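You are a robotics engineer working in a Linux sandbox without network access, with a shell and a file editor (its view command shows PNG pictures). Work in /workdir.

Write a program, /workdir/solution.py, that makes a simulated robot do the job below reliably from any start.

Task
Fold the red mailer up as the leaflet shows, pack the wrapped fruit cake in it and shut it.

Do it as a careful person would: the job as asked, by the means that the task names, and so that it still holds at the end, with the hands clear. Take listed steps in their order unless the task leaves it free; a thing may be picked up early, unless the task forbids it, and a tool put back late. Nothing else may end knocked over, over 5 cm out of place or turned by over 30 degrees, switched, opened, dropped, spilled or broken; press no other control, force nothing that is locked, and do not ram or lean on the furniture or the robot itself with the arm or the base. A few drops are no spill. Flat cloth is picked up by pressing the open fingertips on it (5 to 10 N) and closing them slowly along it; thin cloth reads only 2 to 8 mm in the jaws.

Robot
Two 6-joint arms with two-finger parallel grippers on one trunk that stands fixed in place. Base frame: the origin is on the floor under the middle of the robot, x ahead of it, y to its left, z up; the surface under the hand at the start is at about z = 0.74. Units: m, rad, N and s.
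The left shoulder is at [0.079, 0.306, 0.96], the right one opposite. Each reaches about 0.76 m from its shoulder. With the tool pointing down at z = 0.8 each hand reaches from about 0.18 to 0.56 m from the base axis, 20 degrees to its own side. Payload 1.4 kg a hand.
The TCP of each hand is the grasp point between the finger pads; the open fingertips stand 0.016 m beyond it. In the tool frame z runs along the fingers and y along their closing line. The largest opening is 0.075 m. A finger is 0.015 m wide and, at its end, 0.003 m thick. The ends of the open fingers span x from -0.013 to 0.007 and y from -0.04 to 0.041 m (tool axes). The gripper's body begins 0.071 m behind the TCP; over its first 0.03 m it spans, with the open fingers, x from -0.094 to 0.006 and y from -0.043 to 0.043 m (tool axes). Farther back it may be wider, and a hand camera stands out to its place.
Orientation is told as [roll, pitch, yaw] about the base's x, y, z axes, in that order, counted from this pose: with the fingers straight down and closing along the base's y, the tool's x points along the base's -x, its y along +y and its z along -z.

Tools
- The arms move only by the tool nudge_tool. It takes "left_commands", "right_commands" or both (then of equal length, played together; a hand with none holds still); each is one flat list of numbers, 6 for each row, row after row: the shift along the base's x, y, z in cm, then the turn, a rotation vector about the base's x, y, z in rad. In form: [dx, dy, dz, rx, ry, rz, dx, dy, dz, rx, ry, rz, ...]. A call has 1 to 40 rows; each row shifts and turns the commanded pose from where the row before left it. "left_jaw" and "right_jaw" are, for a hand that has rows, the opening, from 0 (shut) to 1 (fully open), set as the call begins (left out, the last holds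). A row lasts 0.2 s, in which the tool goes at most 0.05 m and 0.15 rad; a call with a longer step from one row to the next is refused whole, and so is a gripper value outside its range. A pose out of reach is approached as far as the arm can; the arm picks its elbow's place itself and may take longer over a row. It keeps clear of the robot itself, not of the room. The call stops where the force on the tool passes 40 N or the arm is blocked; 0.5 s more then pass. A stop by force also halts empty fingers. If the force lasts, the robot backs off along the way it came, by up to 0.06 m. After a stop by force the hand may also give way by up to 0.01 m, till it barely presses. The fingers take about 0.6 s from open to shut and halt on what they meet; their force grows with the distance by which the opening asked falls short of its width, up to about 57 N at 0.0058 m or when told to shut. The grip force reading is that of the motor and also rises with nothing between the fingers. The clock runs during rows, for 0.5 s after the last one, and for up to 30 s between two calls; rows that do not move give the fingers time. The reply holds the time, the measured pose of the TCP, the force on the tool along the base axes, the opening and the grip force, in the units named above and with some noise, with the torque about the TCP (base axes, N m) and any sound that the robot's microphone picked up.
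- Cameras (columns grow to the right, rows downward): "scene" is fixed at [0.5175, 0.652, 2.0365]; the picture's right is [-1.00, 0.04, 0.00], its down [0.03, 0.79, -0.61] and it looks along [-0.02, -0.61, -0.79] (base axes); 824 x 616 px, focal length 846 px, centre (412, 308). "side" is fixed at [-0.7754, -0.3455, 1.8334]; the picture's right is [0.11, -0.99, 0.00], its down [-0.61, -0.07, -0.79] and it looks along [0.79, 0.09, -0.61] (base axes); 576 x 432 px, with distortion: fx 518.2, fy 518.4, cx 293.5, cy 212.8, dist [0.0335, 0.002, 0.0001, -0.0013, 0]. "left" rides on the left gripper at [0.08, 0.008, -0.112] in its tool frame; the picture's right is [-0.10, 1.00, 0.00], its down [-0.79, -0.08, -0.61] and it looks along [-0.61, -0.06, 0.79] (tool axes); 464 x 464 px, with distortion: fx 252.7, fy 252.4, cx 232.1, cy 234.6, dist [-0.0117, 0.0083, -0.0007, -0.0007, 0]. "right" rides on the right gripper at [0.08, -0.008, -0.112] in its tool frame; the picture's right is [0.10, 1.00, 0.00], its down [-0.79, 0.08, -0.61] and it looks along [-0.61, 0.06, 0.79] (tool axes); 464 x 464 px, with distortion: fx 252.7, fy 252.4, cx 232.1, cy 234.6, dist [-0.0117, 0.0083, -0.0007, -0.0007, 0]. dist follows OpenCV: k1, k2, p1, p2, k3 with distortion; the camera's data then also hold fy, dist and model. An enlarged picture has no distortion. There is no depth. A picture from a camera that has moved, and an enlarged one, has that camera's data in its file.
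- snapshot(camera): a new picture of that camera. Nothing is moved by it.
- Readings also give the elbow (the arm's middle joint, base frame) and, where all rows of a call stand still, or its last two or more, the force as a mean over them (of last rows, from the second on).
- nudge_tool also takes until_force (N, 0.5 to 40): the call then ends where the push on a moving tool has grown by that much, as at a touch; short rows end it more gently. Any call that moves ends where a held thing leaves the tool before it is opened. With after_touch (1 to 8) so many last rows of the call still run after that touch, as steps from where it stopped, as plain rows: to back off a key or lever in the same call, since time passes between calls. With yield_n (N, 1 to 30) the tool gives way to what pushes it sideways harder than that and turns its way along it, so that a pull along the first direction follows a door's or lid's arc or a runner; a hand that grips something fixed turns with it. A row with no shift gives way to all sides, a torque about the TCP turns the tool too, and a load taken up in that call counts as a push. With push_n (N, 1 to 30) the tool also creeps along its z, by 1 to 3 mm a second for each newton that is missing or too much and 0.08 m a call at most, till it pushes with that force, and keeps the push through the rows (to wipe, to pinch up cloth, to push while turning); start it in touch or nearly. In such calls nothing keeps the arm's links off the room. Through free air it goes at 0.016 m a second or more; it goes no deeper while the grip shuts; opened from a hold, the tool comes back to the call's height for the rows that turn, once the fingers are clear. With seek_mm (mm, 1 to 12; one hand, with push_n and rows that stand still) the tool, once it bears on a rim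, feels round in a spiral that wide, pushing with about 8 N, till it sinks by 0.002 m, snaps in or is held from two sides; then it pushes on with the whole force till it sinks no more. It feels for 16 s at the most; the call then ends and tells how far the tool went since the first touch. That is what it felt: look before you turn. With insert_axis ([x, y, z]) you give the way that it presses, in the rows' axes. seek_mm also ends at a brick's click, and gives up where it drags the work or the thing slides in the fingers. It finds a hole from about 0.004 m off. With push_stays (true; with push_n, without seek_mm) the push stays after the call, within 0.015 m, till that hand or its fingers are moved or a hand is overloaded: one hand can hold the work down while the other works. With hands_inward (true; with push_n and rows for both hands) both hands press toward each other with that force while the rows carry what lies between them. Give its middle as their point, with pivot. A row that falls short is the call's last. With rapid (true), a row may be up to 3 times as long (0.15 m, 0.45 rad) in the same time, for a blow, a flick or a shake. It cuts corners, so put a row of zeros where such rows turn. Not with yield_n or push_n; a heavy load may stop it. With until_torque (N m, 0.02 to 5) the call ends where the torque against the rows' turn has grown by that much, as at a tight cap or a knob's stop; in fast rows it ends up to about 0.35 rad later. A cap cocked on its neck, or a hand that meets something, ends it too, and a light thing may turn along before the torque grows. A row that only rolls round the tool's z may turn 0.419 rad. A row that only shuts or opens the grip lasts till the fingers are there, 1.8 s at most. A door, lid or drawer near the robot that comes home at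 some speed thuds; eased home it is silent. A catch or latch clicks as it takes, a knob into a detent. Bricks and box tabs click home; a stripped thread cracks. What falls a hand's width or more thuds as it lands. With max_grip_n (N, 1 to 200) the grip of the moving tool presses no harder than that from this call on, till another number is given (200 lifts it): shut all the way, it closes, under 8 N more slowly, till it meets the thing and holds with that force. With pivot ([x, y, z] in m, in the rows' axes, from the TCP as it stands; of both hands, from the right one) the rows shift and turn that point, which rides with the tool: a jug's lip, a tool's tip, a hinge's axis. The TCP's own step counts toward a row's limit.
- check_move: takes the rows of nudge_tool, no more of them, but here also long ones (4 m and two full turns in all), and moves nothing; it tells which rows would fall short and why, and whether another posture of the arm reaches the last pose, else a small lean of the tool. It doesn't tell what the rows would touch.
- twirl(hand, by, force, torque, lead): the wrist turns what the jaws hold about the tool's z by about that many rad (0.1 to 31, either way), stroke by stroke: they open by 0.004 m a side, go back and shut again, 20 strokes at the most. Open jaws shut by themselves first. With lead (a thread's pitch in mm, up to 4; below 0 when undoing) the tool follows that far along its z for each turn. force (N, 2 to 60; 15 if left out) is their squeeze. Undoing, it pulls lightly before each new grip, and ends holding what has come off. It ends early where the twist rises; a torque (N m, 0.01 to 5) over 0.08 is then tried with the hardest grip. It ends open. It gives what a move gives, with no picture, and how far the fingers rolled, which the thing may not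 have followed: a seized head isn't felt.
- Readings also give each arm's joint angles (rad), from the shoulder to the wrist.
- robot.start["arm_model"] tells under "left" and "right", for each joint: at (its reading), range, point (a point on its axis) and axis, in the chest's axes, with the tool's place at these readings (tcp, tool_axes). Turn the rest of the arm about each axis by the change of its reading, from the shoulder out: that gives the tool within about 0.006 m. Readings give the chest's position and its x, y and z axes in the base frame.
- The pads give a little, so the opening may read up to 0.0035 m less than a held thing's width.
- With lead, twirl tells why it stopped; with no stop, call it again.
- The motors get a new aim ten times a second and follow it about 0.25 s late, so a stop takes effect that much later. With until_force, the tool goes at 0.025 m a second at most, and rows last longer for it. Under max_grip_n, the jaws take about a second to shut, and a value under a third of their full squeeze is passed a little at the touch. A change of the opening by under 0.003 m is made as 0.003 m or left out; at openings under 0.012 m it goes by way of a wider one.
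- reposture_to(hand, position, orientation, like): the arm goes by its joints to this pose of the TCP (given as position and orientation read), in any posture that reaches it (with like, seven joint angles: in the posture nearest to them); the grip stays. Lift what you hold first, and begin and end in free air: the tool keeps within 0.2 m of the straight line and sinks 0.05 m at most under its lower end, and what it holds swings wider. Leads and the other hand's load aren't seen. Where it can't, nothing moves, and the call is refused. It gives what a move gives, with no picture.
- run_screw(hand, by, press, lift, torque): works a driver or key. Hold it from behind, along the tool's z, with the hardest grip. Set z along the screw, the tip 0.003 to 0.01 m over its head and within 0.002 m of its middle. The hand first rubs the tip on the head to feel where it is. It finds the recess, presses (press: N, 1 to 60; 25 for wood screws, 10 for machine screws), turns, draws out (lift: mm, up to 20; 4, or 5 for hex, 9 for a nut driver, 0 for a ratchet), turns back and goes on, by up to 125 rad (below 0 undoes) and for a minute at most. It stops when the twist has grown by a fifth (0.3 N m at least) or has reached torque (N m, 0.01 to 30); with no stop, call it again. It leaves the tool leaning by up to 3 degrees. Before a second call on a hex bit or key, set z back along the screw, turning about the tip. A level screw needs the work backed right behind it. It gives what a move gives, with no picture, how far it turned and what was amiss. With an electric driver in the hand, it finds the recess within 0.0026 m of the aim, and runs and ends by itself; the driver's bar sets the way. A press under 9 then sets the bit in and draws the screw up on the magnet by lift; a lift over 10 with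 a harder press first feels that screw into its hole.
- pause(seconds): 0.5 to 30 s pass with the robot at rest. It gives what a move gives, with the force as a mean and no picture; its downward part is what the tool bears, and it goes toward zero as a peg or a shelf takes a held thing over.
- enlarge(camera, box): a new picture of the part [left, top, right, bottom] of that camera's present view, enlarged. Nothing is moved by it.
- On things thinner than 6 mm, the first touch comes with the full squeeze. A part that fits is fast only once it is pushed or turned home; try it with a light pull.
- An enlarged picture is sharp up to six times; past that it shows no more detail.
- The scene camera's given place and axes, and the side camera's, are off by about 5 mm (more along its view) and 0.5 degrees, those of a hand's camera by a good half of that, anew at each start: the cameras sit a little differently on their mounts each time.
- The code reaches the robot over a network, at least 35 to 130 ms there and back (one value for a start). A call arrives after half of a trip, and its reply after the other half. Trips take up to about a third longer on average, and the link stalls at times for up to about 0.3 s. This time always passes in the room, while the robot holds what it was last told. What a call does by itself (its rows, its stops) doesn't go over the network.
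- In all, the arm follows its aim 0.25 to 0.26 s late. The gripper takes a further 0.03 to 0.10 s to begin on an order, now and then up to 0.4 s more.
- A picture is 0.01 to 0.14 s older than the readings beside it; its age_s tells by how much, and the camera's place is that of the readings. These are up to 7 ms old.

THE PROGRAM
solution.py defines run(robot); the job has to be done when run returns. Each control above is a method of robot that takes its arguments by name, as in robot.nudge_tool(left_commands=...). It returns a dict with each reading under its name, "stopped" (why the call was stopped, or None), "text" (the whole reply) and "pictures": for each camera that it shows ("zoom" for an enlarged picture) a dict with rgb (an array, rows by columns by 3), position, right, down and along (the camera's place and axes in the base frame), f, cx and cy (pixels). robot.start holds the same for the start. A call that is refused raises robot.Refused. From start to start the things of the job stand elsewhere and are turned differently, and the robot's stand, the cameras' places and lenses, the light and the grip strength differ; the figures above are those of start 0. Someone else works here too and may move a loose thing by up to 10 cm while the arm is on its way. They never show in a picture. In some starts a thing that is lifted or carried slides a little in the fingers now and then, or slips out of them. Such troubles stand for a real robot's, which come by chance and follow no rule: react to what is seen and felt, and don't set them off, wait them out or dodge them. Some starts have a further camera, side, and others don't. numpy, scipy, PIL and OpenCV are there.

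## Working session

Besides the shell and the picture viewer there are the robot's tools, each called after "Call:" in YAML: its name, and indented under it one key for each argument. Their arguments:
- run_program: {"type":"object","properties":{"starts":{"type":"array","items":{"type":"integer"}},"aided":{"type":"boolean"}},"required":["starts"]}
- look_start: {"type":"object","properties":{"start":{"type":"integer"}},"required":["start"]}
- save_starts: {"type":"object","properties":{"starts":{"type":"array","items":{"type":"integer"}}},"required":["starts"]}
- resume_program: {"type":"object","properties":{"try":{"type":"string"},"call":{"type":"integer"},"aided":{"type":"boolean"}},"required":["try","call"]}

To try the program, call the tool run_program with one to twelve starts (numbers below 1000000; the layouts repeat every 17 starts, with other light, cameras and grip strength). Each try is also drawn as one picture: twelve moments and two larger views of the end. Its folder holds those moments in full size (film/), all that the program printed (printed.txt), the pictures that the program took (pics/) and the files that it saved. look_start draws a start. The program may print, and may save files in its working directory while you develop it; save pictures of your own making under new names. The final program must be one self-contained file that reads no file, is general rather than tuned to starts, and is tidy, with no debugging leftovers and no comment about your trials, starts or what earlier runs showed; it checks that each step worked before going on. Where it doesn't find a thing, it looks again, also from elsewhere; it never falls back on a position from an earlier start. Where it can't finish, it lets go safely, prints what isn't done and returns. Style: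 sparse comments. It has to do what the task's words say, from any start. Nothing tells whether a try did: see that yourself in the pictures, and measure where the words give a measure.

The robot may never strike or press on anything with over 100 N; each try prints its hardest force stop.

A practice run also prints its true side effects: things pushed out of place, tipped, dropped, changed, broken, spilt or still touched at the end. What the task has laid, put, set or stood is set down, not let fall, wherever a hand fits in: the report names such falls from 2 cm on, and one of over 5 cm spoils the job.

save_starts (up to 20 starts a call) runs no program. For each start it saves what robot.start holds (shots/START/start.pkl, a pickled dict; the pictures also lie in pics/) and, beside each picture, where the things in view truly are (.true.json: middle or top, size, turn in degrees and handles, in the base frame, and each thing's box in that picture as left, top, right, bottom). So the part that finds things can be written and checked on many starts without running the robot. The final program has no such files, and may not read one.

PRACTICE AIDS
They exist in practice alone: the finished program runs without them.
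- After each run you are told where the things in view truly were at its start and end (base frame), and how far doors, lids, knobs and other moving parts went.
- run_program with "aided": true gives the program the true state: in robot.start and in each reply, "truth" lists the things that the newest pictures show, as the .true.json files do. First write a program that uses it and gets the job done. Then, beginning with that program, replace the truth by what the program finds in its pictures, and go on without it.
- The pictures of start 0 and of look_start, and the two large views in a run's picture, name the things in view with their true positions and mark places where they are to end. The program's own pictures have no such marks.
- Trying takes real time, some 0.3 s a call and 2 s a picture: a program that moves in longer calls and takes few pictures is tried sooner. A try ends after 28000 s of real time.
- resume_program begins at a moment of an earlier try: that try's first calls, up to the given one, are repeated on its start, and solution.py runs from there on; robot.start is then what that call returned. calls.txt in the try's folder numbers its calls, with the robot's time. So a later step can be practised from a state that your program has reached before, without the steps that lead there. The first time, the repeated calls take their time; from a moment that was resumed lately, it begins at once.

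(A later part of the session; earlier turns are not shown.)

Call:
run_program:
  starts: [0,1,3,4,7,8,9,11,12,13]
  aided: true

```text
start 0: the simulator could not run this start; take another

start 1: the program did not end by itself; ended at 39 s after 25 calls; force stops 0; side effects: none; picture: runs/077_start1/film.png
truly, at the start (base frame, m): red mailer middle [0.358, -0.214, 0.741], turned -143.0 degrees; wrapped fruit cake middle [0.609, -0.036, 0.759], turned 161.0 degrees; red mailer inside top [0.361, -0.217, 0.743], turned -143.0 degrees; red mailer right outer wall middle [0.247, -0.299, 0.741], turned to 0.0 degrees (shut 90.0, open 0.0); red mailer right wall top middle [0.219, -0.32, 0.742], turned to 0.0 degrees (shut 90.0, open 0.0); red mailer right back ear middle [0.309, -0.367, 0.742], turned to 0.0 degrees (shut 90.0, open 0.0); red mailer right front ear middle [0.197, -0.221, 0.741], turned to 0.0 degrees (shut 90.0, open 0.0); red mailer right inner wall middle [0.192, -0.341, 0.742], turned to 0.0 degrees (shut 90.0, open 0.0); red mailer back wall middle [0.415, -0.288, 0.742], turned to 0.0 degrees (shut 90.0, open 0.0); red mailer front wall middle [0.302, -0.14, 0.741], turned to 0.0 degrees (shut 90.0, open 0.0); red mailer right lid wing middle [0.375, -0.435, 0.742], turned to 0.0 degrees (shut 90.0, open 0.0); red mailer lid middle [0.47, -0.361, 0.742], turned to -0.0 degrees (shut 90.0, open 0.0); red mailer left outer wall middle [0.47, -0.129, 0.741], turned to 0.0 degrees (shut 90.0, open 0.0); red mailer left back ear middle [0.519, -0.207, 0.742], turned to 0.0 degrees (shut 90.0, open 0.0); red mailer left front ear middle [0.408, -0.061, 0.741], turned to 0.0 degrees (shut 90.0, open 0.0); red mailer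 left wall top middle [0.497, -0.108, 0.742], turned to 0.0 degrees (shut 90.0, open 0.0)
truly, at the end (base frame, m): red mailer middle [0.358, -0.214, 0.741], turned -143.0 degrees; wrapped fruit cake middle [0.609, -0.036, 0.759], turned 161.0 degrees; red mailer inside top [0.361, -0.217, 0.743], turned -143.0 degrees; red mailer front wall middle [0.302, -0.14, 0.741], turned to 0.0 degrees (shut 90.0, open 0.0); red mailer right back ear middle [0.309, -0.367, 0.742], turned to 0.0 degrees (shut 90.0, open 0.0); red mailer right lid wing middle [0.375, -0.435, 0.742], turned to 0.0 degrees (shut 90.0, open 0.0); red mailer left front ear middle [0.408, -0.061, 0.741], turned to 0.0 degrees (shut 90.0, open 0.0); red mailer back wall middle [0.415, -0.288, 0.742], turned to 0.0 degrees (shut 90.0, open 0.0); red mailer lid middle [0.47, -0.361, 0.742], turned to -0.0 degrees (shut 90.0, open 0.0); red mailer right front ear middle [0.197, -0.221, 0.741], turned to 0.0 degrees (shut 90.0, open 0.0); red mailer right outer wall middle [0.247, -0.299, 0.741], turned to 0.0 degrees (shut 90.0, open 0.0); red mailer right wall top middle [0.219, -0.32, 0.742], turned to 0.0 degrees (shut 90.0, open 0.0); red mailer right inner wall middle [0.192, -0.341, 0.742], turned to 0.0 degrees (shut 90.0, open 0.0); red mailer left outer wall middle [0.47, -0.129, 0.741], turned to 0.0 degrees (shut 90.0, open 0.0); red mailer tuck flap middle [0.523, -0.431, 0.741], turned to 0.0 degrees (shut 90.0, open 0.0); red mailer left wall top middle [0.497, -0.108, 0.742], turned to 0.0 degrees (shut 90.0, open 0.0)
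truly, parts that move: red mailer right outer wall turns from 90 (shut) to 0 (open) degrees: 0 at the start, 0 to 0 on the way, 0 at the end; red mailer right wall top turns from 90 (shut) to 0 (open) degrees: 0 at the start, 0 to 0 on the way, 0 at the end; red mailer right back ear turns from 90 (shut) to 0 (open) degrees: 0 at the start, 0 to 0 on the way, 0 at the end; red mailer right front ear turns from 90 (shut) to 0 (open) degrees: 0 at the start, 0 to 0 on the way, 0 at the end; red mailer right inner wall turns from 90 (shut) to 0 (open) degrees: 0 at the start, 0 to 0 on the way, 0 at the end; red mailer back wall turns from 90 (shut) to 0 (open) degrees: 0 at the start, 0 to 0 on the way, 0 at the end; red mailer front wall turns from 90 (shut) to 0 (open) degrees: 0 at the start, 0 to 0 on the way, 0 at the end; red mailer right lid wing turns from 90 (shut) to 0 (open) degrees: 0 at the start, 0 to 0 on the way, 0 at the end

start 3: the program did not end by itself; ended at 37 s after 25 calls; force stops 0; side effects: none; picture: runs/077_start3/film.png
truly, at the start (base frame, m): red mailer middle [0.341, -0.158, 0.741], turned -166.0 degrees; wrapped fruit cake middle [0.635, 0.112, 0.759], turned 115.0 degrees; red mailer inside top [0.342, -0.162, 0.743], turned -166.0 degrees; red mailer back wall middle [0.364, -0.248, 0.741], turned to -0.0 degrees (shut 90.0, open 0.0); red mailer lid middle [0.386, -0.337, 0.741], turned to -0.0 degrees (shut 90.0, open 0.0); red mailer right back ear middle [0.235, -0.279, 0.741], turned to 0.0 degrees (shut 90.0, open 0.0); red mailer left back ear middle [0.492, -0.214, 0.741], turned to 0.0 degrees (shut 90.0, open 0.0); red mailer right outer wall middle [0.205, -0.192, 0.741], turned to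 0.0 degrees (shut 90.0, open 0.0); red mailer right lid wing middle [0.27, -0.367, 0.741], turned to 0.0 degrees (shut 90.0, open 0.0); red mailer left outer wall middle [0.476, -0.123, 0.741], turned to 0.0 degrees (shut 90.0, open 0.0); red mailer front wall middle [0.318, -0.068, 0.741], turned to 0.0 degrees (shut 90.0, open 0.0); red mailer left lid wing middle [0.503, -0.308, 0.741], turned to 0.0 degrees (shut 90.0, open 0.0); red mailer right wall top middle [0.171, -0.201, 0.741], turned to 0.0 degrees (shut 90.0, open 0.0); red mailer left wall top middle [0.51, -0.115, 0.741], turned to 0.0 degrees (shut 90.0, open 0.0); red mailer tuck flap middle [0.408, -0.422, 0.741], turned to -0.0 degrees (shut 90.0, open 0.0); red mailer right front ear middle [0.19, -0.102, 0.741], turned to -0.0 degrees (shut 90.0, open 0.0)
truly, at the end (base frame, m): red mailer middle [0.341, -0.158, 0.741], turned -166.0 degrees; wrapped fruit cake middle [0.635, 0.112, 0.759], turned 115.0 degrees; red mailer inside top [0.342, -0.162, 0.743], turned -166.0 degrees; red mailer front wall middle [0.318, -0.068, 0.741], turned to 0.0 degrees (shut 90.0, open 0.0); red mailer right front ear middle [0.19, -0.102, 0.741], turned to -0.0 degrees (shut 90.0, open 0.0); red mailer tuck flap middle [0.408, -0.422, 0.741], turned to -0.0 degrees (shut 90.0, open 0.0); red mailer right lid wing middle [0.27, -0.367, 0.741], turned to 0.0 degrees (shut 90.0, open 0.0); red mailer lid middle [0.386, -0.337, 0.741], turned to -0.0 degrees (shut 90.0, open 0.0); red mailer left front ear middle [0.446, -0.036, 0.741], turned to -0.0 degrees (shut 90.0, open 0.0); leaflet middle [0.371, -0.669, 0.873], turned -137.0 degrees; red mailer back wall middle [0.364, -0.248, 0.741], turned to -0.0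 degrees (shut 90.0, open 0.0); red mailer right back ear middle [0.235, -0.279, 0.741], turned to 0.0 degrees (shut 90.0, open 0.0); red mailer right outer wall middle [0.205, -0.192, 0.741], turned to 0.0 degrees (shut 90.0, open 0.0); red mailer right wall top middle [0.171, -0.201, 0.741], turned to 0.0 degrees (shut 90.0, open 0.0); red mailer left lid wing middle [0.503, -0.308, 0.741], turned to 0.0 degrees (shut 90.0, open 0.0); red mailer left outer wall middle [0.476, -0.123, 0.741], turned to 0.0 degrees (shut 90.0, open 0.0)
truly, parts that move: red mailer back wall turns from 90 (shut) to 0 (open) degrees: -0 at the start, -0 to -0 on the way, -0 at the end; red mailer lid turns from 90 (shut) to 0 (open) degrees: -0 at the start, -0 to -0 on the way, -0 at the end; red mailer right back ear turns from 90 (shut) to 0 (open) degrees: 0 at the start, 0 to 0 on the way, 0 at the end; red mailer left back ear turns from 90 (shut) to 0 (open) degrees: 0 at the start, 0 to 0 on the way, 0 at the end; red mailer right outer wall turns from 90 (shut) to 0 (open) degrees: 0 at the start, 0 to 0 on the way, 0 at the end; red mailer right lid wing turns from 90 (shut) to 0 (open) degrees: 0 at the start, 0 to 0 on the way, 0 at the end; red mailer left outer wall turns from 90 (shut) to 0 (open) degrees: 0 at the start, 0 to 0 on the way, 0 at the end; red mailer front wall turns from 90 (shut) to 0 (open) degrees: 0 at the start, 0 to 0 on the way, 0 at the end

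start 4: the program crashed; ended at 137 s after 80 calls; force stops 0; side effects: none; picture: runs/077_start4/film.png
truly, at the start (base frame, m): red mailer middle [0.393, -0.225, 0.741], turned -137.0 degrees; wrapped fruit cake middle [0.688, -0.159, 0.759], turned 73.0 degrees; red mailer inside top [0.395, -0.228, 0.743], turned -137.0 degrees; red mailer right back ear middle [0.358, -0.383, 0.741], turned to 0.0 degrees (shut 90.0, open 0.0); red mailer right outer wall middle [0.29, -0.321, 0.741], turned to 0.0 degrees (shut 90.0, open 0.0); red mailer right wall top middle [0.265, -0.344, 0.741], turned to 0.0 degrees (shut 90.0, open 0.0); red mailer back wall middle [0.456, -0.294, 0.741], turned to -0.0 degrees (shut 90.0, open 0.0); red mailer right inner wall middle [0.239, -0.368, 0.741], turned to 0.0 degrees (shut 90.0, open 0.0); red mailer right front ear middle [0.233, -0.248, 0.741], turned to -0.0 degrees (shut 90.0, open 0.0); red mailer right lid wing middle [0.431, -0.443, 0.741], turned to 0.0 degrees (shut 90.0, open 0.0); red mailer front wall middle [0.33, -0.157, 0.741], turned to 0.0 degrees (shut 90.0, open 0.0); red mailer lid middle [0.518, -0.36, 0.741], turned to -0.0 degrees (shut 90.0, open 0.0); red mailer left back ear middle [0.552, -0.202, 0.741], turned to 0.0 degrees (shut 90.0, open 0.0); red mailer left outer wall middle [0.495, -0.13, 0.741], turned to 0.0 degrees (shut 90.0, open 0.0); red mailer tuck flap middle [0.578, -0.425, 0.741], turned to -0.0 degrees (shut 90.0, open 0.0); red mailer left lid wing middle [0.607, -0.279, 0.741], turned to 0.0 degrees (shut 90.0, open 0.0)
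truly, at the end (base frame, m): red mailer middle [0.391, -0.225, 0.741], turned -137.0 degrees; wrapped fruit cake middle [0.585, 0.032, 0.759], turned 2.0 degrees; red mailer inside top [0.394, -0.228, 0.743], turned -137.0 degrees; red mailer back wall middle [0.455, -0.293, 0.741], turned to 0.0 degrees (shut 90.0, open 0.0); red mailer right back ear middle [0.358, -0.383, 0.742], turned to 0.0 degrees (shut 90.0, open 0.0); red mailer right outer wall middle [0.289, -0.322, 0.742], turned to 0.0 degrees (shut 90.0, open 0.0); red mailer left front ear middle [0.424, -0.068, 0.742], turned to 0.0 degrees (shut 90.0, open 0.0); red mailer right wall top middle [0.264, -0.346, 0.742], turned to 0.0 degrees (shut 90.0, open 0.0); red mailer right lid wing middle [0.431, -0.443, 0.742], turned to 0.0 degrees (shut 90.0, open 0.0); red mailer lid middle [0.518, -0.359, 0.742], turned to 0.0 degrees (shut 90.0, open 0.0); red mailer right inner wall middle [0.239, -0.369, 0.742], turned to 0.0 degrees (shut 90.0, open 0.0); red mailer front wall middle [0.327, -0.158, 0.742], turned to 0.0 degrees (shut 90.0, open 0.0); red mailer right front ear middle [0.232, -0.25, 0.742], turned to 0.0 degrees (shut 90.0, open 0.0); red mailer left inner wall middle [0.543, -0.082, 0.742], turned to -0.0 degrees (shut 90.0, open 0.0); red mailer left wall top middle [0.518, -0.105, 0.742], turned to -0.0 degrees (shut 90.0, open 0.0); red mailer left outer wall middle [0.493, -0.129, 0.742], turned to 0.0 degrees (shut 90.0, open 0.0)
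truly, parts that move: red mailer right back ear turns from 90 (shut) to 0 (open) degrees: 0 at the start, 0 to 0 on the way, 0 at the end; red mailer right outer wall turns from 90 (shut) to 0 (open) degrees: 0 at the start, 0 to 0 on the way, 0 at the end; red mailer right wall top turns from 90 (shut) to 0 (open) degrees: 0 at the start, 0 to 0 on the way, 0 at the end; red mailer back wall turns from 90 (shut) to 0 (open) degrees: -0 at the start, -0 to -0 on the way, 0 at the end; red mailer right inner wall turns from 90 (shut) to 0 (open) degrees: 0 at the start, 0 to 0 on the way, 0 at the end; red mailer right front ear turns from 90 (shut) to 0 (open) degrees: -0 at the start, -0 to -0 on the way, 0 at the end; red mailer right lid wing turns from 90 (shut) to 0 (open) degrees: 0 at the start, 0 to 0 on the way, 0 at the end; red mailer front wall turns from 90 (shut) to 0 (open) degrees: 0 at the start, 0 to 0 on the way, 0 at the end
Traceback (most recent call last):
  File "solution.py", line 1717, in run
    play(robot, job, job.set_out, job.raise_ends, job.turn_in_ears, job.lock_sides, job.pack, job.shut)
    ~~~~^^^^^^^^^^^^^^^^^^^^^^^^^^^^^^^^^^^^^^^^^^^^^^^^^^^^^^^^^^^^^^^^^^^^^^^^^^^^^^^^^^^^^^^^^^^^^^^
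  File "solution.py", line 1703, in play
    for part in parts: part()
                       ~~~~^^
  File "solution.py", line 1538, in set_out
    self.arrange('edge')
    ~~~~~~~~~~~~^^^^^^^^
  File "solution.py", line 1514, in arrange
    self.try_to(self.park_cake, needed, room.needed(room.home, {'work': room.home}))
    ~~~~~~~~~~~^^^^^^^^^^^^^^^^^^^^^^^^^^^^^^^^^^^^^^^^^^^^^^^^^^^^^^^^^^^^^^^^^^^^^
  File "solution.py", line 1676, in try_to
    _Job.try_to(s,action,*a,**k)
    ~~~~~~~~~~~^^^^^^^^^^^^^^^^^
  File "solution.py", line 1496, in try_to
    if not any(self.succeeds(self.look, outcome) for _ in range(3)):
           ~~~^^^^^^^^^^^^^^^^^^^^^^^^^^^^^^^^^^^^^^^^^^^^^^^^^^^^^
  File "solution.py", line 1496, in <genexpr>
    if not any(self.succeeds(self.look, outcome) for _ in range(3)):
               ~~~~~~~~~~~~~^^^^^^^^^^^^^^^^^^^^
  File "solution.py", line 1487, in succeeds
    action(*arguments)
    ~~~~~~^^^^^^^^^^^^
  File "solution.py", line 1403, in look
    doubt, pose, angles = find_mailer(views, self.pose, rig.angles, outcome)
                          ~~~~~~~~~~~^^^^^^^^^^^^^^^^^^^^^^^^^^^^^^^^^^^^^^^
  File "solution.py", line 1654, in find_mailer
    t=time.time(); bad,p,a=_find_mailer(views,pose,angles,outcome,*more); T.marks.append(('mailer',[v.n for v in views],pose,dict(angles),outcome,p,a))
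                           ~~~~~~~~~~~~^^^^^^^^^^^^^^^^^^^^^^^^^^^^^^^^^
  File "solution.py", line 1263, in find_mailer
    found = fitted(pose)
  File "solution.py", line 1255, in fitted
    others = [angles] * bool(outcome) + [{**angles, **ROCKED}] * (angles['back'] < 50 < angles['front'])
                                        ~~~~~~~~~~~~~~~~~~~~~~~^~~~~~~~~~~~~~~~~~~~~~~~~~~~~~~~~~~~~~~~~
TypeError: can't multiply sequence by non-int of type 'numpy.bool'

start 7: the simulator could not run this start; take another

start 8: the simulator could not run this start; take another

start 9: the program crashed; ended at 137 s after 76 calls; force stops 0; side effects: none; picture: runs/077_start9/film.png
truly, at the start (base frame, m): red mailer middle [0.348, -0.25, 0.741], turned -104.0 degrees; wrapped fruit cake middle [0.607, 0.118, 0.759], turned -55.0 degrees; red mailer inside top [0.352, -0.251, 0.743], turned -104.0 degrees; red mailer front wall middle [0.258, -0.228, 0.741], turned to 0.0 degrees (shut 90.0, open 0.0); red mailer right front ear middle [0.228, -0.357, 0.741], turned to -0.0 degrees (shut 90.0, open 0.0); red mailer right outer wall middle [0.315, -0.386, 0.741], turned to 0.0 degrees (shut 90.0, open 0.0); red mailer right wall top middle [0.307, -0.42, 0.741], turned to 0.0 degrees (shut 90.0, open 0.0); red mailer back wall middle [0.439, -0.272, 0.741], turned to -0.0 degrees (shut 90.0, open 0.0); red mailer left front ear middle [0.29, -0.1, 0.741], turned to -0.0 degrees (shut 90.0, open 0.0); red mailer right back ear middle [0.406, -0.4, 0.741], turned to 0.0 degrees (shut 90.0, open 0.0); red mailer right inner wall middle [0.299, -0.453, 0.741], turned to 0.0 degrees (shut 90.0, open 0.0); red mailer left outer wall middle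 [0.381, -0.114, 0.741], turned to 0.0 degrees (shut 90.0, open 0.0); red mailer left wall top middle [0.389, -0.08, 0.741], turned to 0.0 degrees (shut 90.0, open 0.0); red mailer left back ear middle [0.468, -0.143, 0.741], turned to 0.0 degrees (shut 90.0, open 0.0); red mailer lid middle [0.528, -0.293, 0.741], turned to -0.0 degrees (shut 90.0, open 0.0); red mailer left inner wall middle [0.397, -0.047, 0.741], turned to 0.0 degrees (shut 90.0, open 0.0)
truly, at the end (base frame, m): red mailer middle [0.361, -0.098, 0.742], turned -112.0 degrees; wrapped fruit cake middle [0.666, 0.133, 0.759], turned -15.0 degrees; red mailer inside top [0.365, -0.099, 0.743], turned -112.0 degrees; red mailer left inner wall middle [0.441, 0.096, 0.742], turned to -0.0 degrees (shut 90.0, open 0.0); red mailer right back ear middle [0.396, -0.255, 0.742], turned to 0.2 degrees (shut 90.0, open 0.0); red mailer left wall top middle [0.428, 0.064, 0.742], turned to -0.0 degrees (shut 90.0, open 0.0); red mailer right outer wall middle [0.308, -0.227, 0.742], turned to 0.0 degrees (shut 90.0, open 0.0); red mailer left outer wall middle [0.415, 0.032, 0.742], turned to 0.1 degrees (shut 90.0, open 0.0); red mailer right wall top middle [0.295, -0.259, 0.742], turned to 0.0 degrees (shut 90.0, open 0.0); red mailer right inner wall middle [0.282, -0.291, 0.742], turned to 0.0 degrees (shut 90.0, open 0.0); red mailer left front ear middle [0.327, 0.06, 0.742], turned to 0.0 degrees (shut 90.0, open 0.0); red mailer right lid wing middle [0.487, -0.279, 0.742], turned to 0.3 degrees (shut 90.0, open 0.0); red mailer back wall middle [0.448, -0.133, 0.742], turned to -0.0 degrees (shut 90.0, open 0.0); red mailer left back ear middle [0.497, -0.01, 0.742], turned to 0.0 degrees (shut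 90.0, open 0.0); red mailer right front ear middle [0.226, -0.185, 0.742], turned to 0.1 degrees (shut 90.0, open 0.0); red mailer lid middle [0.532, -0.168, 0.742], turned to 0.0 degrees (shut 90.0, open 0.0)
truly, parts that move: red mailer front wall turns from 90 (shut) to 0 (open) degrees: 0 at the start, 0 to 0 on the way, 0 at the end; red mailer right front ear turns from 90 (shut) to 0 (open) degrees: -0 at the start, -0 to 0.1 on the way, 0.1 at the end; red mailer right outer wall turns from 90 (shut) to 0 (open) degrees: 0 at the start, 0 to 0 on the way, 0 at the end; red mailer right wall top turns from 90 (shut) to 0 (open) degrees: 0 at the start, 0 to 0 on the way, 0 at the end; red mailer back wall turns from 90 (shut) to 0 (open) degrees: -0 at the start, -0 to -0 on the way, -0 at the end; red mailer left front ear turns from 90 (shut) to 0 (open) degrees: -0 at the start, -0 to -0 on the way, 0 at the end; red mailer right back ear turns from 90 (shut) to 0 (open) degrees: 0 at the start, 0 to 0.2 on the way, 0.2 at the end; red mailer right inner wall turns from 90 (shut) to 0 (open) degrees: 0 at the start, 0 to 0 on the way, 0 at the end
Traceback (most recent call last):
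  File "solution.py", line 1717, in run
    play(robot, job, job.set_out, job.raise_ends, job.turn_in_ears, job.lock_sides, job.pack, job.shut)
    ~~~~^^^^^^^^^^^^^^^^^^^^^^^^^^^^^^^^^^^^^^^^^^^^^^^^^^^^^^^^^^^^^^^^^^^^^^^^^^^^^^^^^^^^^^^^^^^^^^^
  File "solution.py", line 1703, in play
    for part in parts: part()
                       ~~~~^^
  File "solution.py", line 1538, in set_out
    self.arrange('edge')
    ~~~~~~~~~~~~^^^^^^^^
  File "solution.py", line 1516, in arrange
    self.try_to(self.slide, room.goals[stage])
    ~~~~~~~~~~~^^^^^^^^^^^^^^^^^^^^^^^^^^^^^^^
  File "solution.py", line 1676, in try_to
    _Job.try_to(s,action,*a,**k)
    ~~~~~~~~~~~^^^^^^^^^^^^^^^^^
  File "solution.py", line 1496, in try_to
    if not any(self.succeeds(self.look, outcome) for _ in range(3)):
           ~~~^^^^^^^^^^^^^^^^^^^^^^^^^^^^^^^^^^^^^^^^^^^^^^^^^^^^^
  File "solution.py", line 1496, in <genexpr>
    if not any(self.succeeds(self.look, outcome) for _ in range(3)):
               ~~~~~~~~~~~~~^^^^^^^^^^^^^^^^^^^^
  File "solution.py", line 1487, in succeeds
    action(*arguments)
    ~~~~~~^^^^^^^^^^^^
  File "solution.py", line 1403, in look
    doubt, pose, angles = find_mailer(views, self.pose, rig.angles, outcome)
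                          ~~~~~~~~~~~^^^^^^^^^^^^^^^^^^^^^^^^^^^^^^^^^^^^^^^
  File "solution.py", line 1654, in find_mailer
    t=time.time(); bad,p,a=_find_mailer(views,pose,angles,outcome,*more); T.marks.append(('mailer',[v.n for v in views],pose,dict(angles),outcome,p,a))
                           ~~~~~~~~~~~~^^^^^^^^^^^^^^^^^^^^^^^^^^^^^^^^^
  File "solution.py", line 1263, in find_mailer
    found = fitted(pose)
  File "solution.py", line 1255, in fitted
    others = [angles] * bool(outcome) + [{**angles, **ROCKED}] * (angles['back'] < 50 < angles['front'])
                                        ~~~~~~~~~~~~~~~~~~~~~~~^~~~~~~~~~~~~~~~~~~~~~~~~~~~~~~~~~~~~~~~~
TypeError: can't multiply sequence by non-int of type 'numpy.bool'

start 11: the program crashed; ended at 129 s after 76 calls; force stops 0; side effects: none; picture: runs/077_start11/film.png
truly, at the start (base frame, m): red mailer middle [0.434, -0.155, 0.741], turned -118.0 degrees; wrapped fruit cake middle [0.615, 0.187, 0.759], turned 133.0 degrees; red mailer inside top [0.437, -0.157, 0.743], turned -118.0 degrees; red mailer right front ear middle [0.291, -0.23, 0.741], turned to -0.0 degrees (shut 90.0, open 0.0); red mailer right outer wall middle [0.369, -0.279, 0.741], turned to 0.0 degrees (shut 90.0, open 0.0); red mailer right wall top middle [0.353, -0.31, 0.741], turned to 0.0 degrees (shut 90.0, open 0.0); red mailer front wall middle [0.352, -0.112, 0.741], turned to 0.0 degrees (shut 90.0, open 0.0); red mailer right inner wall middle [0.337, -0.341, 0.741], turned to 0.0 degrees (shut 90.0, open 0.0); egg box middle [0.43, 0.6, 0.895], turned -90.0 degrees; red mailer right back ear middle [0.454, -0.315, 0.741], turned to 0.0 degrees (shut 90.0, open 0.0); red mailer back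 wall middle [0.516, -0.198, 0.741], turned to -0.0 degrees (shut 90.0, open 0.0); red mailer left front ear middle [0.414, 0.005, 0.741], turned to -0.0 degrees (shut 90.0, open 0.0); red mailer left outer wall middle [0.499, -0.031, 0.741], turned to 0.0 degrees (shut 90.0, open 0.0); red mailer right lid wing middle [0.542, -0.348, 0.741], turned to 0.0 degrees (shut 90.0, open 0.0); red mailer lid middle [0.597, -0.241, 0.741], turned to -0.0 degrees (shut 90.0, open 0.0); red mailer left back ear middle [0.576, -0.08, 0.741], turned to 0.0 degrees (shut 90.0, open 0.0)
truly, at the end (base frame, m): red mailer middle [0.42, 0.005, 0.742], turned -97.0 degrees; wrapped fruit cake middle [0.56, 0.332, 0.759], turned -176.0 degrees; red mailer inside top [0.424, 0.004, 0.743], turned -97.0 degrees; red mailer right outer wall middle [0.402, -0.134, 0.741], turned to -0.0 degrees (shut 90.0, open 0.0); red mailer left inner wall middle [0.447, 0.212, 0.742], turned to -0.1 degrees (shut 90.0, open 0.0); red mailer right wall top middle [0.398, -0.168, 0.742], turned to 0.7 degrees (shut 90.0, open 0.0); red mailer left wall top middle [0.442, 0.178, 0.742], turned to -0.1 degrees (shut 90.0, open 0.0); red mailer right inner wall middle [0.393, -0.202, 0.742], turned to 0.3 degrees (shut 90.0, open 0.0); red mailer right back ear middle [0.494, -0.138, 0.742], turned to 0.1 degrees (shut 90.0, open 0.0); red mailer left outer wall middle [0.438, 0.144, 0.742], turned to 0.1 degrees (shut 90.0, open 0.0); red mailer right front ear middle [0.312, -0.115, 0.742], turned to 0.1 degrees (shut 90.0, open 0.0); red mailer left front ear middle [0.346, 0.148, 0.742], turned to 0.0 degrees (shut 90.0, open 0.0); red mailer left back ear middle [0.528, 0.125, 0.742], turned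 to 0.1 degrees (shut 90.0, open 0.0); red mailer back wall middle [0.512, -0.007, 0.742], turned to -0.0 degrees (shut 90.0, open 0.0); red mailer right lid wing middle [0.588, -0.138, 0.742], turned to 0.1 degrees (shut 90.0, open 0.0); red mailer front wall middle [0.328, 0.017, 0.742], turned to 0.1 degrees (shut 90.0, open 0.0)
truly, parts that move: red mailer right front ear turns from 90 (shut) to 0 (open) degrees: -0 at the start, -0 to 0.1 on the way, 0.1 at the end; red mailer right outer wall turns from 90 (shut) to 0 (open) degrees: 0 at the start, 0 to 0 on the way, -0 at the end; red mailer right wall top turns from 90 (shut) to 0 (open) degrees: 0 at the start, 0 to 0.7 on the way, 0.7 at the end; red mailer front wall turns from 90 (shut) to 0 (open) degrees: 0 at the start, 0 to 0.1 on the way, 0.1 at the end; red mailer right inner wall turns from 90 (shut) to 0 (open) degrees: 0 at the start, 0 to 0.3 on the way, 0.3 at the end; red mailer right back ear turns from 90 (shut) to 0 (open) degrees: 0 at the start, 0 to 0.1 on the way, 0.1 at the end; red mailer back wall turns from 90 (shut) to 0 (open) degrees: -0 at the start, -0 to -0 on the way, -0 at the end; red mailer left front ear turns from 90 (shut) to 0 (open) degrees: -0 at the start, -0 to -0 on the way, 0 at the end
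Traceback (most recent call last):
  File "solution.py", line 1717, in run
    play(robot, job, job.set_out, job.raise_ends, job.turn_in_ears, job.lock_sides, job.pack, job.shut)
    ~~~~^^^^^^^^^^^^^^^^^^^^^^^^^^^^^^^^^^^^^^^^^^^^^^^^^^^^^^^^^^^^^^^^^^^^^^^^^^^^^^^^^^^^^^^^^^^^^^^
  File "solution.py", line 1703, in play
    for part in parts: part()
                       ~~~~^^
  File "solution.py", line 1538, in set_out
    self.arrange('edge')
    ~~~~~~~~~~~~^^^^^^^^
  File "solution.py", line 1516, in arrange
    self.try_to(self.slide, room.goals[stage])
    ~~~~~~~~~~~^^^^^^^^^^^^^^^^^^^^^^^^^^^^^^^
  File "solution.py", line 1676, in try_to
    _Job.try_to(s,action,*a,**k)
    ~~~~~~~~~~~^^^^^^^^^^^^^^^^^
  File "solution.py", line 1496, in try_to
    if not any(self.succeeds(self.look, outcome) for _ in range(3)):
           ~~~^^^^^^^^^^^^^^^^^^^^^^^^^^^^^^^^^^^^^^^^^^^^^^^^^^^^^
  File "solution.py", line 1496, in <genexpr>
    if not any(self.succeeds(self.look, outcome) for _ in range(3)):
               ~~~~~~~~~~~~~^^^^^^^^^^^^^^^^^^^^
  File "solution.py", line 1487, in succeeds
    action(*arguments)
    ~~~~~~^^^^^^^^^^^^
  File "solution.py", line 1403, in look
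    doubt, pose, angles = find_mailer(views, self.pose, rig.angles, outcome)
                          ~~~~~~~~~~~^^^^^^^^^^^^^^^^^^^^^^^^^^^^^^^^^^^^^^^
  File "solution.py", line 1654, in find_mailer
    t=time.time(); bad,p,a=_find_mailer(views,pose,angles,outcome,*more); T.marks.append(('mailer',[v.n for v in views],pose,dict(angles),outcome,p,a))
                           ~~~~~~~~~~~~^^^^^^^^^^^^^^^^^^^^^^^^^^^^^^^^^
  File "solution.py", line 1263, in find_mailer
    found = fitted(pose)
  File "solution.py", line 1255, in fitted
    others = [angles] * bool(outcome) + [{**angles, **ROCKED}] * (angles['back'] < 50 < angles['front'])
                                        ~~~~~~~~~~~~~~~~~~~~~~~^~~~~~~~~~~~~~~~~~~~~~~~~~~~~~~~~~~~~~~~~
TypeError: can't multiply sequence by non-int of type 'numpy.bool'

start 12: the simulator could not run this start; take another

start 13: the program crashed; ended at 127 s after 76 calls; force stops 0; side effects: none; picture: runs/077_start13/film.png
truly, at the start (base frame, m): red mailer middle [0.45, -0.054, 0.741], turned -165.0 degrees; wrapped fruit cake middle [0.561, 0.253, 0.759], turned -61.0 degrees; red mailer inside top [0.451, -0.057, 0.743], turned -165.0 degrees; leaflet middle [0.385, -0.599, 0.873], turned -144.0 degrees; red mailer right lid wing middle [0.383, -0.264, 0.741], turned to 0.0 degrees (shut 90.0, open 0.0); red mailer tuck flap middle [0.522, -0.316, 0.741], turned to -0.0 degrees (shut 90.0, open 0.0); red mailer right back ear middle [0.347, -0.177, 0.741], turned to 0.0 degrees (shut 90.0, open 0.0); red mailer lid middle [0.499, -0.232, 0.741], turned to -0.0 degrees (shut 90.0, open 0.0)
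truly, at the end (base frame, m): red mailer middle [0.386, 0.058, 0.742], turned -126.0 degrees; wrapped fruit cake middle [0.672, 0.212, 0.759], turned -9.0 degrees; red mailer inside top [0.39, 0.056, 0.743], turned -126.0 degrees; red mailer right back ear middle [0.383, -0.103, 0.742], turned to 0.1 degrees (shut 90.0, open 0.0); red mailer left front ear middle [0.39, 0.219, 0.742], turned to 0.1 degrees (shut 90.0, open 0.0); red mailer left wall top middle [0.489, 0.2, 0.742], turned to 0.5 degrees (shut 90.0, open 0.0); red mailer left inner wall middle [0.509, 0.228, 0.742], turned to 0.0 degrees (shut 90.0, open 0.0); red mailer right outer wall middle [0.304, -0.055, 0.742], turned to 0.1 degrees (shut 90.0, open 0.0); red mailer right wall top middle [0.284, -0.083, 0.742], turned to 0.0 degrees (shut 90.0, open 0.0); red mailer left outer wall middle [0.468, 0.172, 0.742], turned to -0.0 degrees (shut 90.0, open 0.0); red mailer right inner wall middle [0.264, -0.111, 0.742], turned to 0.0 degrees (shut 90.0, open 0.0); red mailer right lid wing middle [0.466, -0.148, 0.742], turned to 0.2 degrees (shut 90.0, open 0.0); red mailer back wall middle [0.462, 0.004, 0.742], turned to -0.0 degrees (shut 90.0, open 0.0); red mailer right front ear middle [0.234, 0.005, 0.742], turned to 0.1 degrees (shut 90.0, open 0.0); red mailer left back ear middle [0.538, 0.112, 0.742], turned to 0.2 degrees (shut 90.0, open 0.0); red mailer front wall middle [0.311, 0.113, 0.742], turned to 0.2 degrees (shut 90.0, open 0.0)
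truly, parts that move: red mailer right lid wing turns from 90 (shut) to 0 (open) degrees: 0 at the start, 0 to 0.2 on the way, 0.2 at the end; red mailer tuck flap turns from 90 (shut) to 0 (open) degrees: -0 at the start, -0 to 0.1 on the way, 0.1 at the end; red mailer right back ear turns from 90 (shut) to 0 (open) degrees: 0 at the start, 0 to 0.1 on the way, 0.1 at the end; red mailer lid turns from 90 (shut) to 0 (open) degrees: -0 at the start, -0 to -0 on the way, 0 at the end; red mailer right outer wall turns from 90 (shut) to 0 (open) degrees: 0 at the start, 0 to 0.1 on the way, 0.1 at the end; red mailer right wall top turns from 90 (shut) to 0 (open) degrees: 0 at the start, 0 to 0 on the way, 0 at the end; red mailer right inner wall turns from 90 (shut) to 0 (open) degrees: 0 at the start, 0 to 0 on the way, 0 at the end; red mailer back wall turns from 90 (shut) to 0 (open) degrees: -0 at the start, -0 to -0 on the way, -0 at the end
Traceback (most recent call last):
  File "solution.py", line 1717, in run
    play(robot, job, job.set_out, job.raise_ends, job.turn_in_ears, job.lock_sides, job.pack, job.shut)
    ~~~~^^^^^^^^^^^^^^^^^^^^^^^^^^^^^^^^^^^^^^^^^^^^^^^^^^^^^^^^^^^^^^^^^^^^^^^^^^^^^^^^^^^^^^^^^^^^^^^
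  File "solution.py", line 1703, in play
    for part in parts: part()
                       ~~~~^^
  File "solution.py", line 1538, in set_out
    self.arrange('edge')
    ~~~~~~~~~~~~^^^^^^^^
  File "solution.py", line 1516, in arrange
    self.try_to(self.slide, room.goals[stage])
    ~~~~~~~~~~~^^^^^^^^^^^^^^^^^^^^^^^^^^^^^^^
  File "solution.py", line 1676, in try_to
    _Job.try_to(s,action,*a,**k)
    ~~~~~~~~~~~^^^^^^^^^^^^^^^^^
  File "solution.py", line 1496, in try_to
    if not any(self.succeeds(self.look, outcome) for _ in range(3)):
           ~~~^^^^^^^^^^^^^^^^^^^^^^^^^^^^^^^^^^^^^^^^^^^^^^^^^^^^^
  File "solution.py", line 1496, in <genexpr>
    if not any(self.succeeds(self.look, outcome) for _ in range(3)):
               ~~~~~~~~~~~~~^^^^^^^^^^^^^^^^^^^^
  File "solution.py", line 1487, in succeeds
    action(*arguments)
    ~~~~~~^^^^^^^^^^^^
  File "solution.py", line 1403, in look
    doubt, pose, angles = find_mailer(views, self.pose, rig.angles, outcome)
                          ~~~~~~~~~~~^^^^^^^^^^^^^^^^^^^^^^^^^^^^^^^^^^^^^^^
  File "solution.py", line 1654, in find_mailer
    t=time.time(); bad,p,a=_find_mailer(views,pose,angles,outcome,*more); T.marks.append(('mailer',[v.n for v in views],pose,dict(angles),outcome,p,a))
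                           ~~~~~~~~~~~~^^^^^^^^^^^^^^^^^^^^^^^^^^^^^^^^^
  File "solution.py", line 1263, in find_mailer
    found = fitted(pose)
  File "solution.py", line 1255, in fitted
    others = [angles] * bool(outcome) + [{**angles, **ROCKED}] * (angles['back'] < 50 < angles['front'])
                                        ~~~~~~~~~~~~~~~~~~~~~~~^~~~~~~~~~~~~~~~~~~~~~~~~~~~~~~~~~~~~~~~~
TypeError: can't multiply sequence by non-int of type 'numpy.bool'
```

```bash
cd /workdir; free -m; cat /sys/fs/cgroup/memory.max /sys/fs/cgroup/memory.events /sys/fs/cgroup/memory.peak 2>/dev/null; nproc; df -h /workdir | tail -1; du -sh runs; ls runs/077_start1; cat runs/077_start1/printed.txt | tail -5; for s in 4 9 11 13; do echo == $s; cat runs/077_start$s/log.txt | cut -c1-200; done
```

```text
               total        used        free      shared  buff/cache   available
Mem:            3984         295        3773          13          79        3689
Swap:              0           0           0
2
/dev/vda        252G  3.1G   79G   4% /
1.6G	runs
calls.txt
film
film.png
log.txt
pics
printed.txt
solution.py
== 4
cal 4/6 [392.1 -219.4 -46.5] true [ 393. -225.  -47.] rms 0.49
cal 8/10 [394.4 -225.3 -47.4] true [ 393. -225.  -47.] rms 0.74
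   cake [690 -161 74][-0.3 0.7 1.0]
room -45.0 254 [377 -144 -26] [413 -108 2] [413 -108 2]
> park_cake #30 t50
   cake [695 -162 74][4.9 -1.0 0.9]
   cake [694 -163 74][4.3 -1.7 1.2]
   raked r[-31 31 34] e[2 -5 4] F[0 -2 1] w0.0 box[-143 271 -121]/0 cake[11 53 -29]/0
   cake [647 -140 45][0.7 -1.8 -0.1]
look #57 bad 0.000 [395 -226 -47] err [0.8 -0.5 -0.0]
   cake [646 -140 44][-0.2 -1.7 -0.6]
> park_cake #57 t89
   cake [649 -137 44][2.8 1.6 -0.1]
   shifted r[78 161 34] e[0 3 2] F[4 -1 -3] w55.1 box[-245 116 -92]/0 cake[75 162 -43]/1
   left cake r[59 177 107] e[0 1 -3] F[1 0 -2] w74.9
== 9
cal 4/6 [331.6 -254.0 -15.1] true [ 348. -250.  -14.] rms 0.48
cal 8/10 [337.4 -251.7 -14.0] true [ 348. -250.  -14.] rms 0.68
   cake [599 114 -56][3.0 -2.0 -0.8]
room -45.5 196 [371 -69 -28] [395 -54 0] [395 -54 0]
> park_cake #30 t49
   cake [601 112 -56][4.7 -3.9 -0.6]
   shifted l[24 59 34] e[0 -1 2] F[-2 -2 -2] w54.9 box[152 -423 42]/0 cake[18 57 40]/1
   left cake l[5 43 110] e[1 0 0] F[2 2 1] w75.0 cake[15 55 41]/0
look #53 bad 0.000 [338 -253 -14] err [0.3 -0.9 -0.0]
   cake None
> slide #53 t92
   touch l[389 -52 3] e[1 -1 3] F[0 0 2] w0.0
   press l[389 -50 1] e[1 1 -1] F[2 -1 12] w0.0
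   touch r[499 -416 2] e[1 0 2] F[0 0 1] w0.0
   press r[498 -415 0] e[0 1 -3] F[2 0 11] w0.0
   dragged l[466 122 -1] e[-3 8 -3] F[-4 -3 7] w0.0 r[483 -262 0] e[-4 4 -3] F[-1 -4 8] w0.0 box[351 -99 -22]/0
   caught up l[466 121 0] e[-5 14 -3] F[-4 0 7] w0.0 r[483 -263 0] e[-7 8 -3] F[-2 -3 8] w0.0
== 11
cal 4/6 [433.9 -165.7 -29.7] true [ 434. -155.  -28.] rms 0.71
cal 8/10 [435.4 -168.2 -29.5] true [ 434. -155.  -28.] rms 0.62
   cake [630 169 -49][4.4 -0.3 -0.5]
room -1.5 308 [407 42 -2] [386 -12 2] [386 -12 2]
> park_cake #30 t48
   cake [630 167 -50][4.9 -1.8 -1.2]
   shifted l[-146 60 31] e[-1 -2 -1] F[2 2 -4] w55.1 box[130 -365 20]/0 cake[-148 53 -128]/1
   left cake l[-160 42 108] e[1 0 -2] F[2 2 0] w74.9
look #53 bad 0.000 [436 -169 -30] err [0.7 -0.4 -0.0]
   cake [579 316 2][5.0 1.0 -0.2]
> slide #53 t86
   touch l[539 13 5] e[1 1 3] F[-2 2 3] w0.0
   press l[537 14 3] e[-1 1 -2] F[-2 2 13] w0.0
   touch r[334 -350 3] e[0 0 3] F[0 1 6] w0.0
   press r[334 -348 3] e[0 1 0] F[1 0 12] w0.0
   dragged l[418 255 1] e[3 5 -3] F[4 -4 3] w0.0 r[396 -159 3] e[-4 7 0] F[-1 -1 10] w0.0 box[426 -8 -8]/0
   caught up l[416 254 1] e[6 9 -3] F[3 -2 6] w0.0 r[397 -161 3] e[-7 12 0] F[-3 -1 10] w0.0
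== 13
cal 3/6 [454.8 -42.6 -72.1] true [450. -54. -75.] rms 0.56
cal 8/11 [461.5 -30.2 -71.6] true [450. -54. -75.] rms 0.62
   cake [556 281 -58][1.8 -1.6 -0.6]
room -41.5 112 [380 90 -24] [392 51 2] [392 51 2]
> park_cake #30 t48
   cake [554 281 -59][-0.2 -2.3 -1.0]
   shifted l[91 84 34] e[0 1 2] F[-3 -4 -3] w55.1 box[217 -241 -13]/0 cake[89 82 54]/0
   left cake l[75 62 112] e[-1 0 2] F[2 2 0] w74.9 cake[87 80 54]/0
look #53 bad 0.000 [463 -30 -72] err [1.2 0.0 -0.1]
   cake [666 244 -6][-1.3 -3.3 -1.1]
> slide #53 t85
   touch l[597 14 7] e[1 1 3] F[0 -1 2] w0.0
   press l[595 14 4] e[0 0 -2] F[-3 3 11] w0.0
   touch r[411 -252 1] e[1 2 1] F[0 -1 0] w0.0
   press r[410 -250 -2] e[0 3 -4] F[1 0 1] w0.0
   dragged l[438 217 4] e[1 -1 -2] F[3 -4 6] w0.0 r[514 -78 -1] e[4 21 -3] F[-1 0 5] w0.0 box[392 78 -33]/0
   caught up l[436 219 3] e[1 0 -2] F[3 -4 6] w0.0 r[514 -83 0] e[9 37 -3] F[1 5 5] w0.0
```

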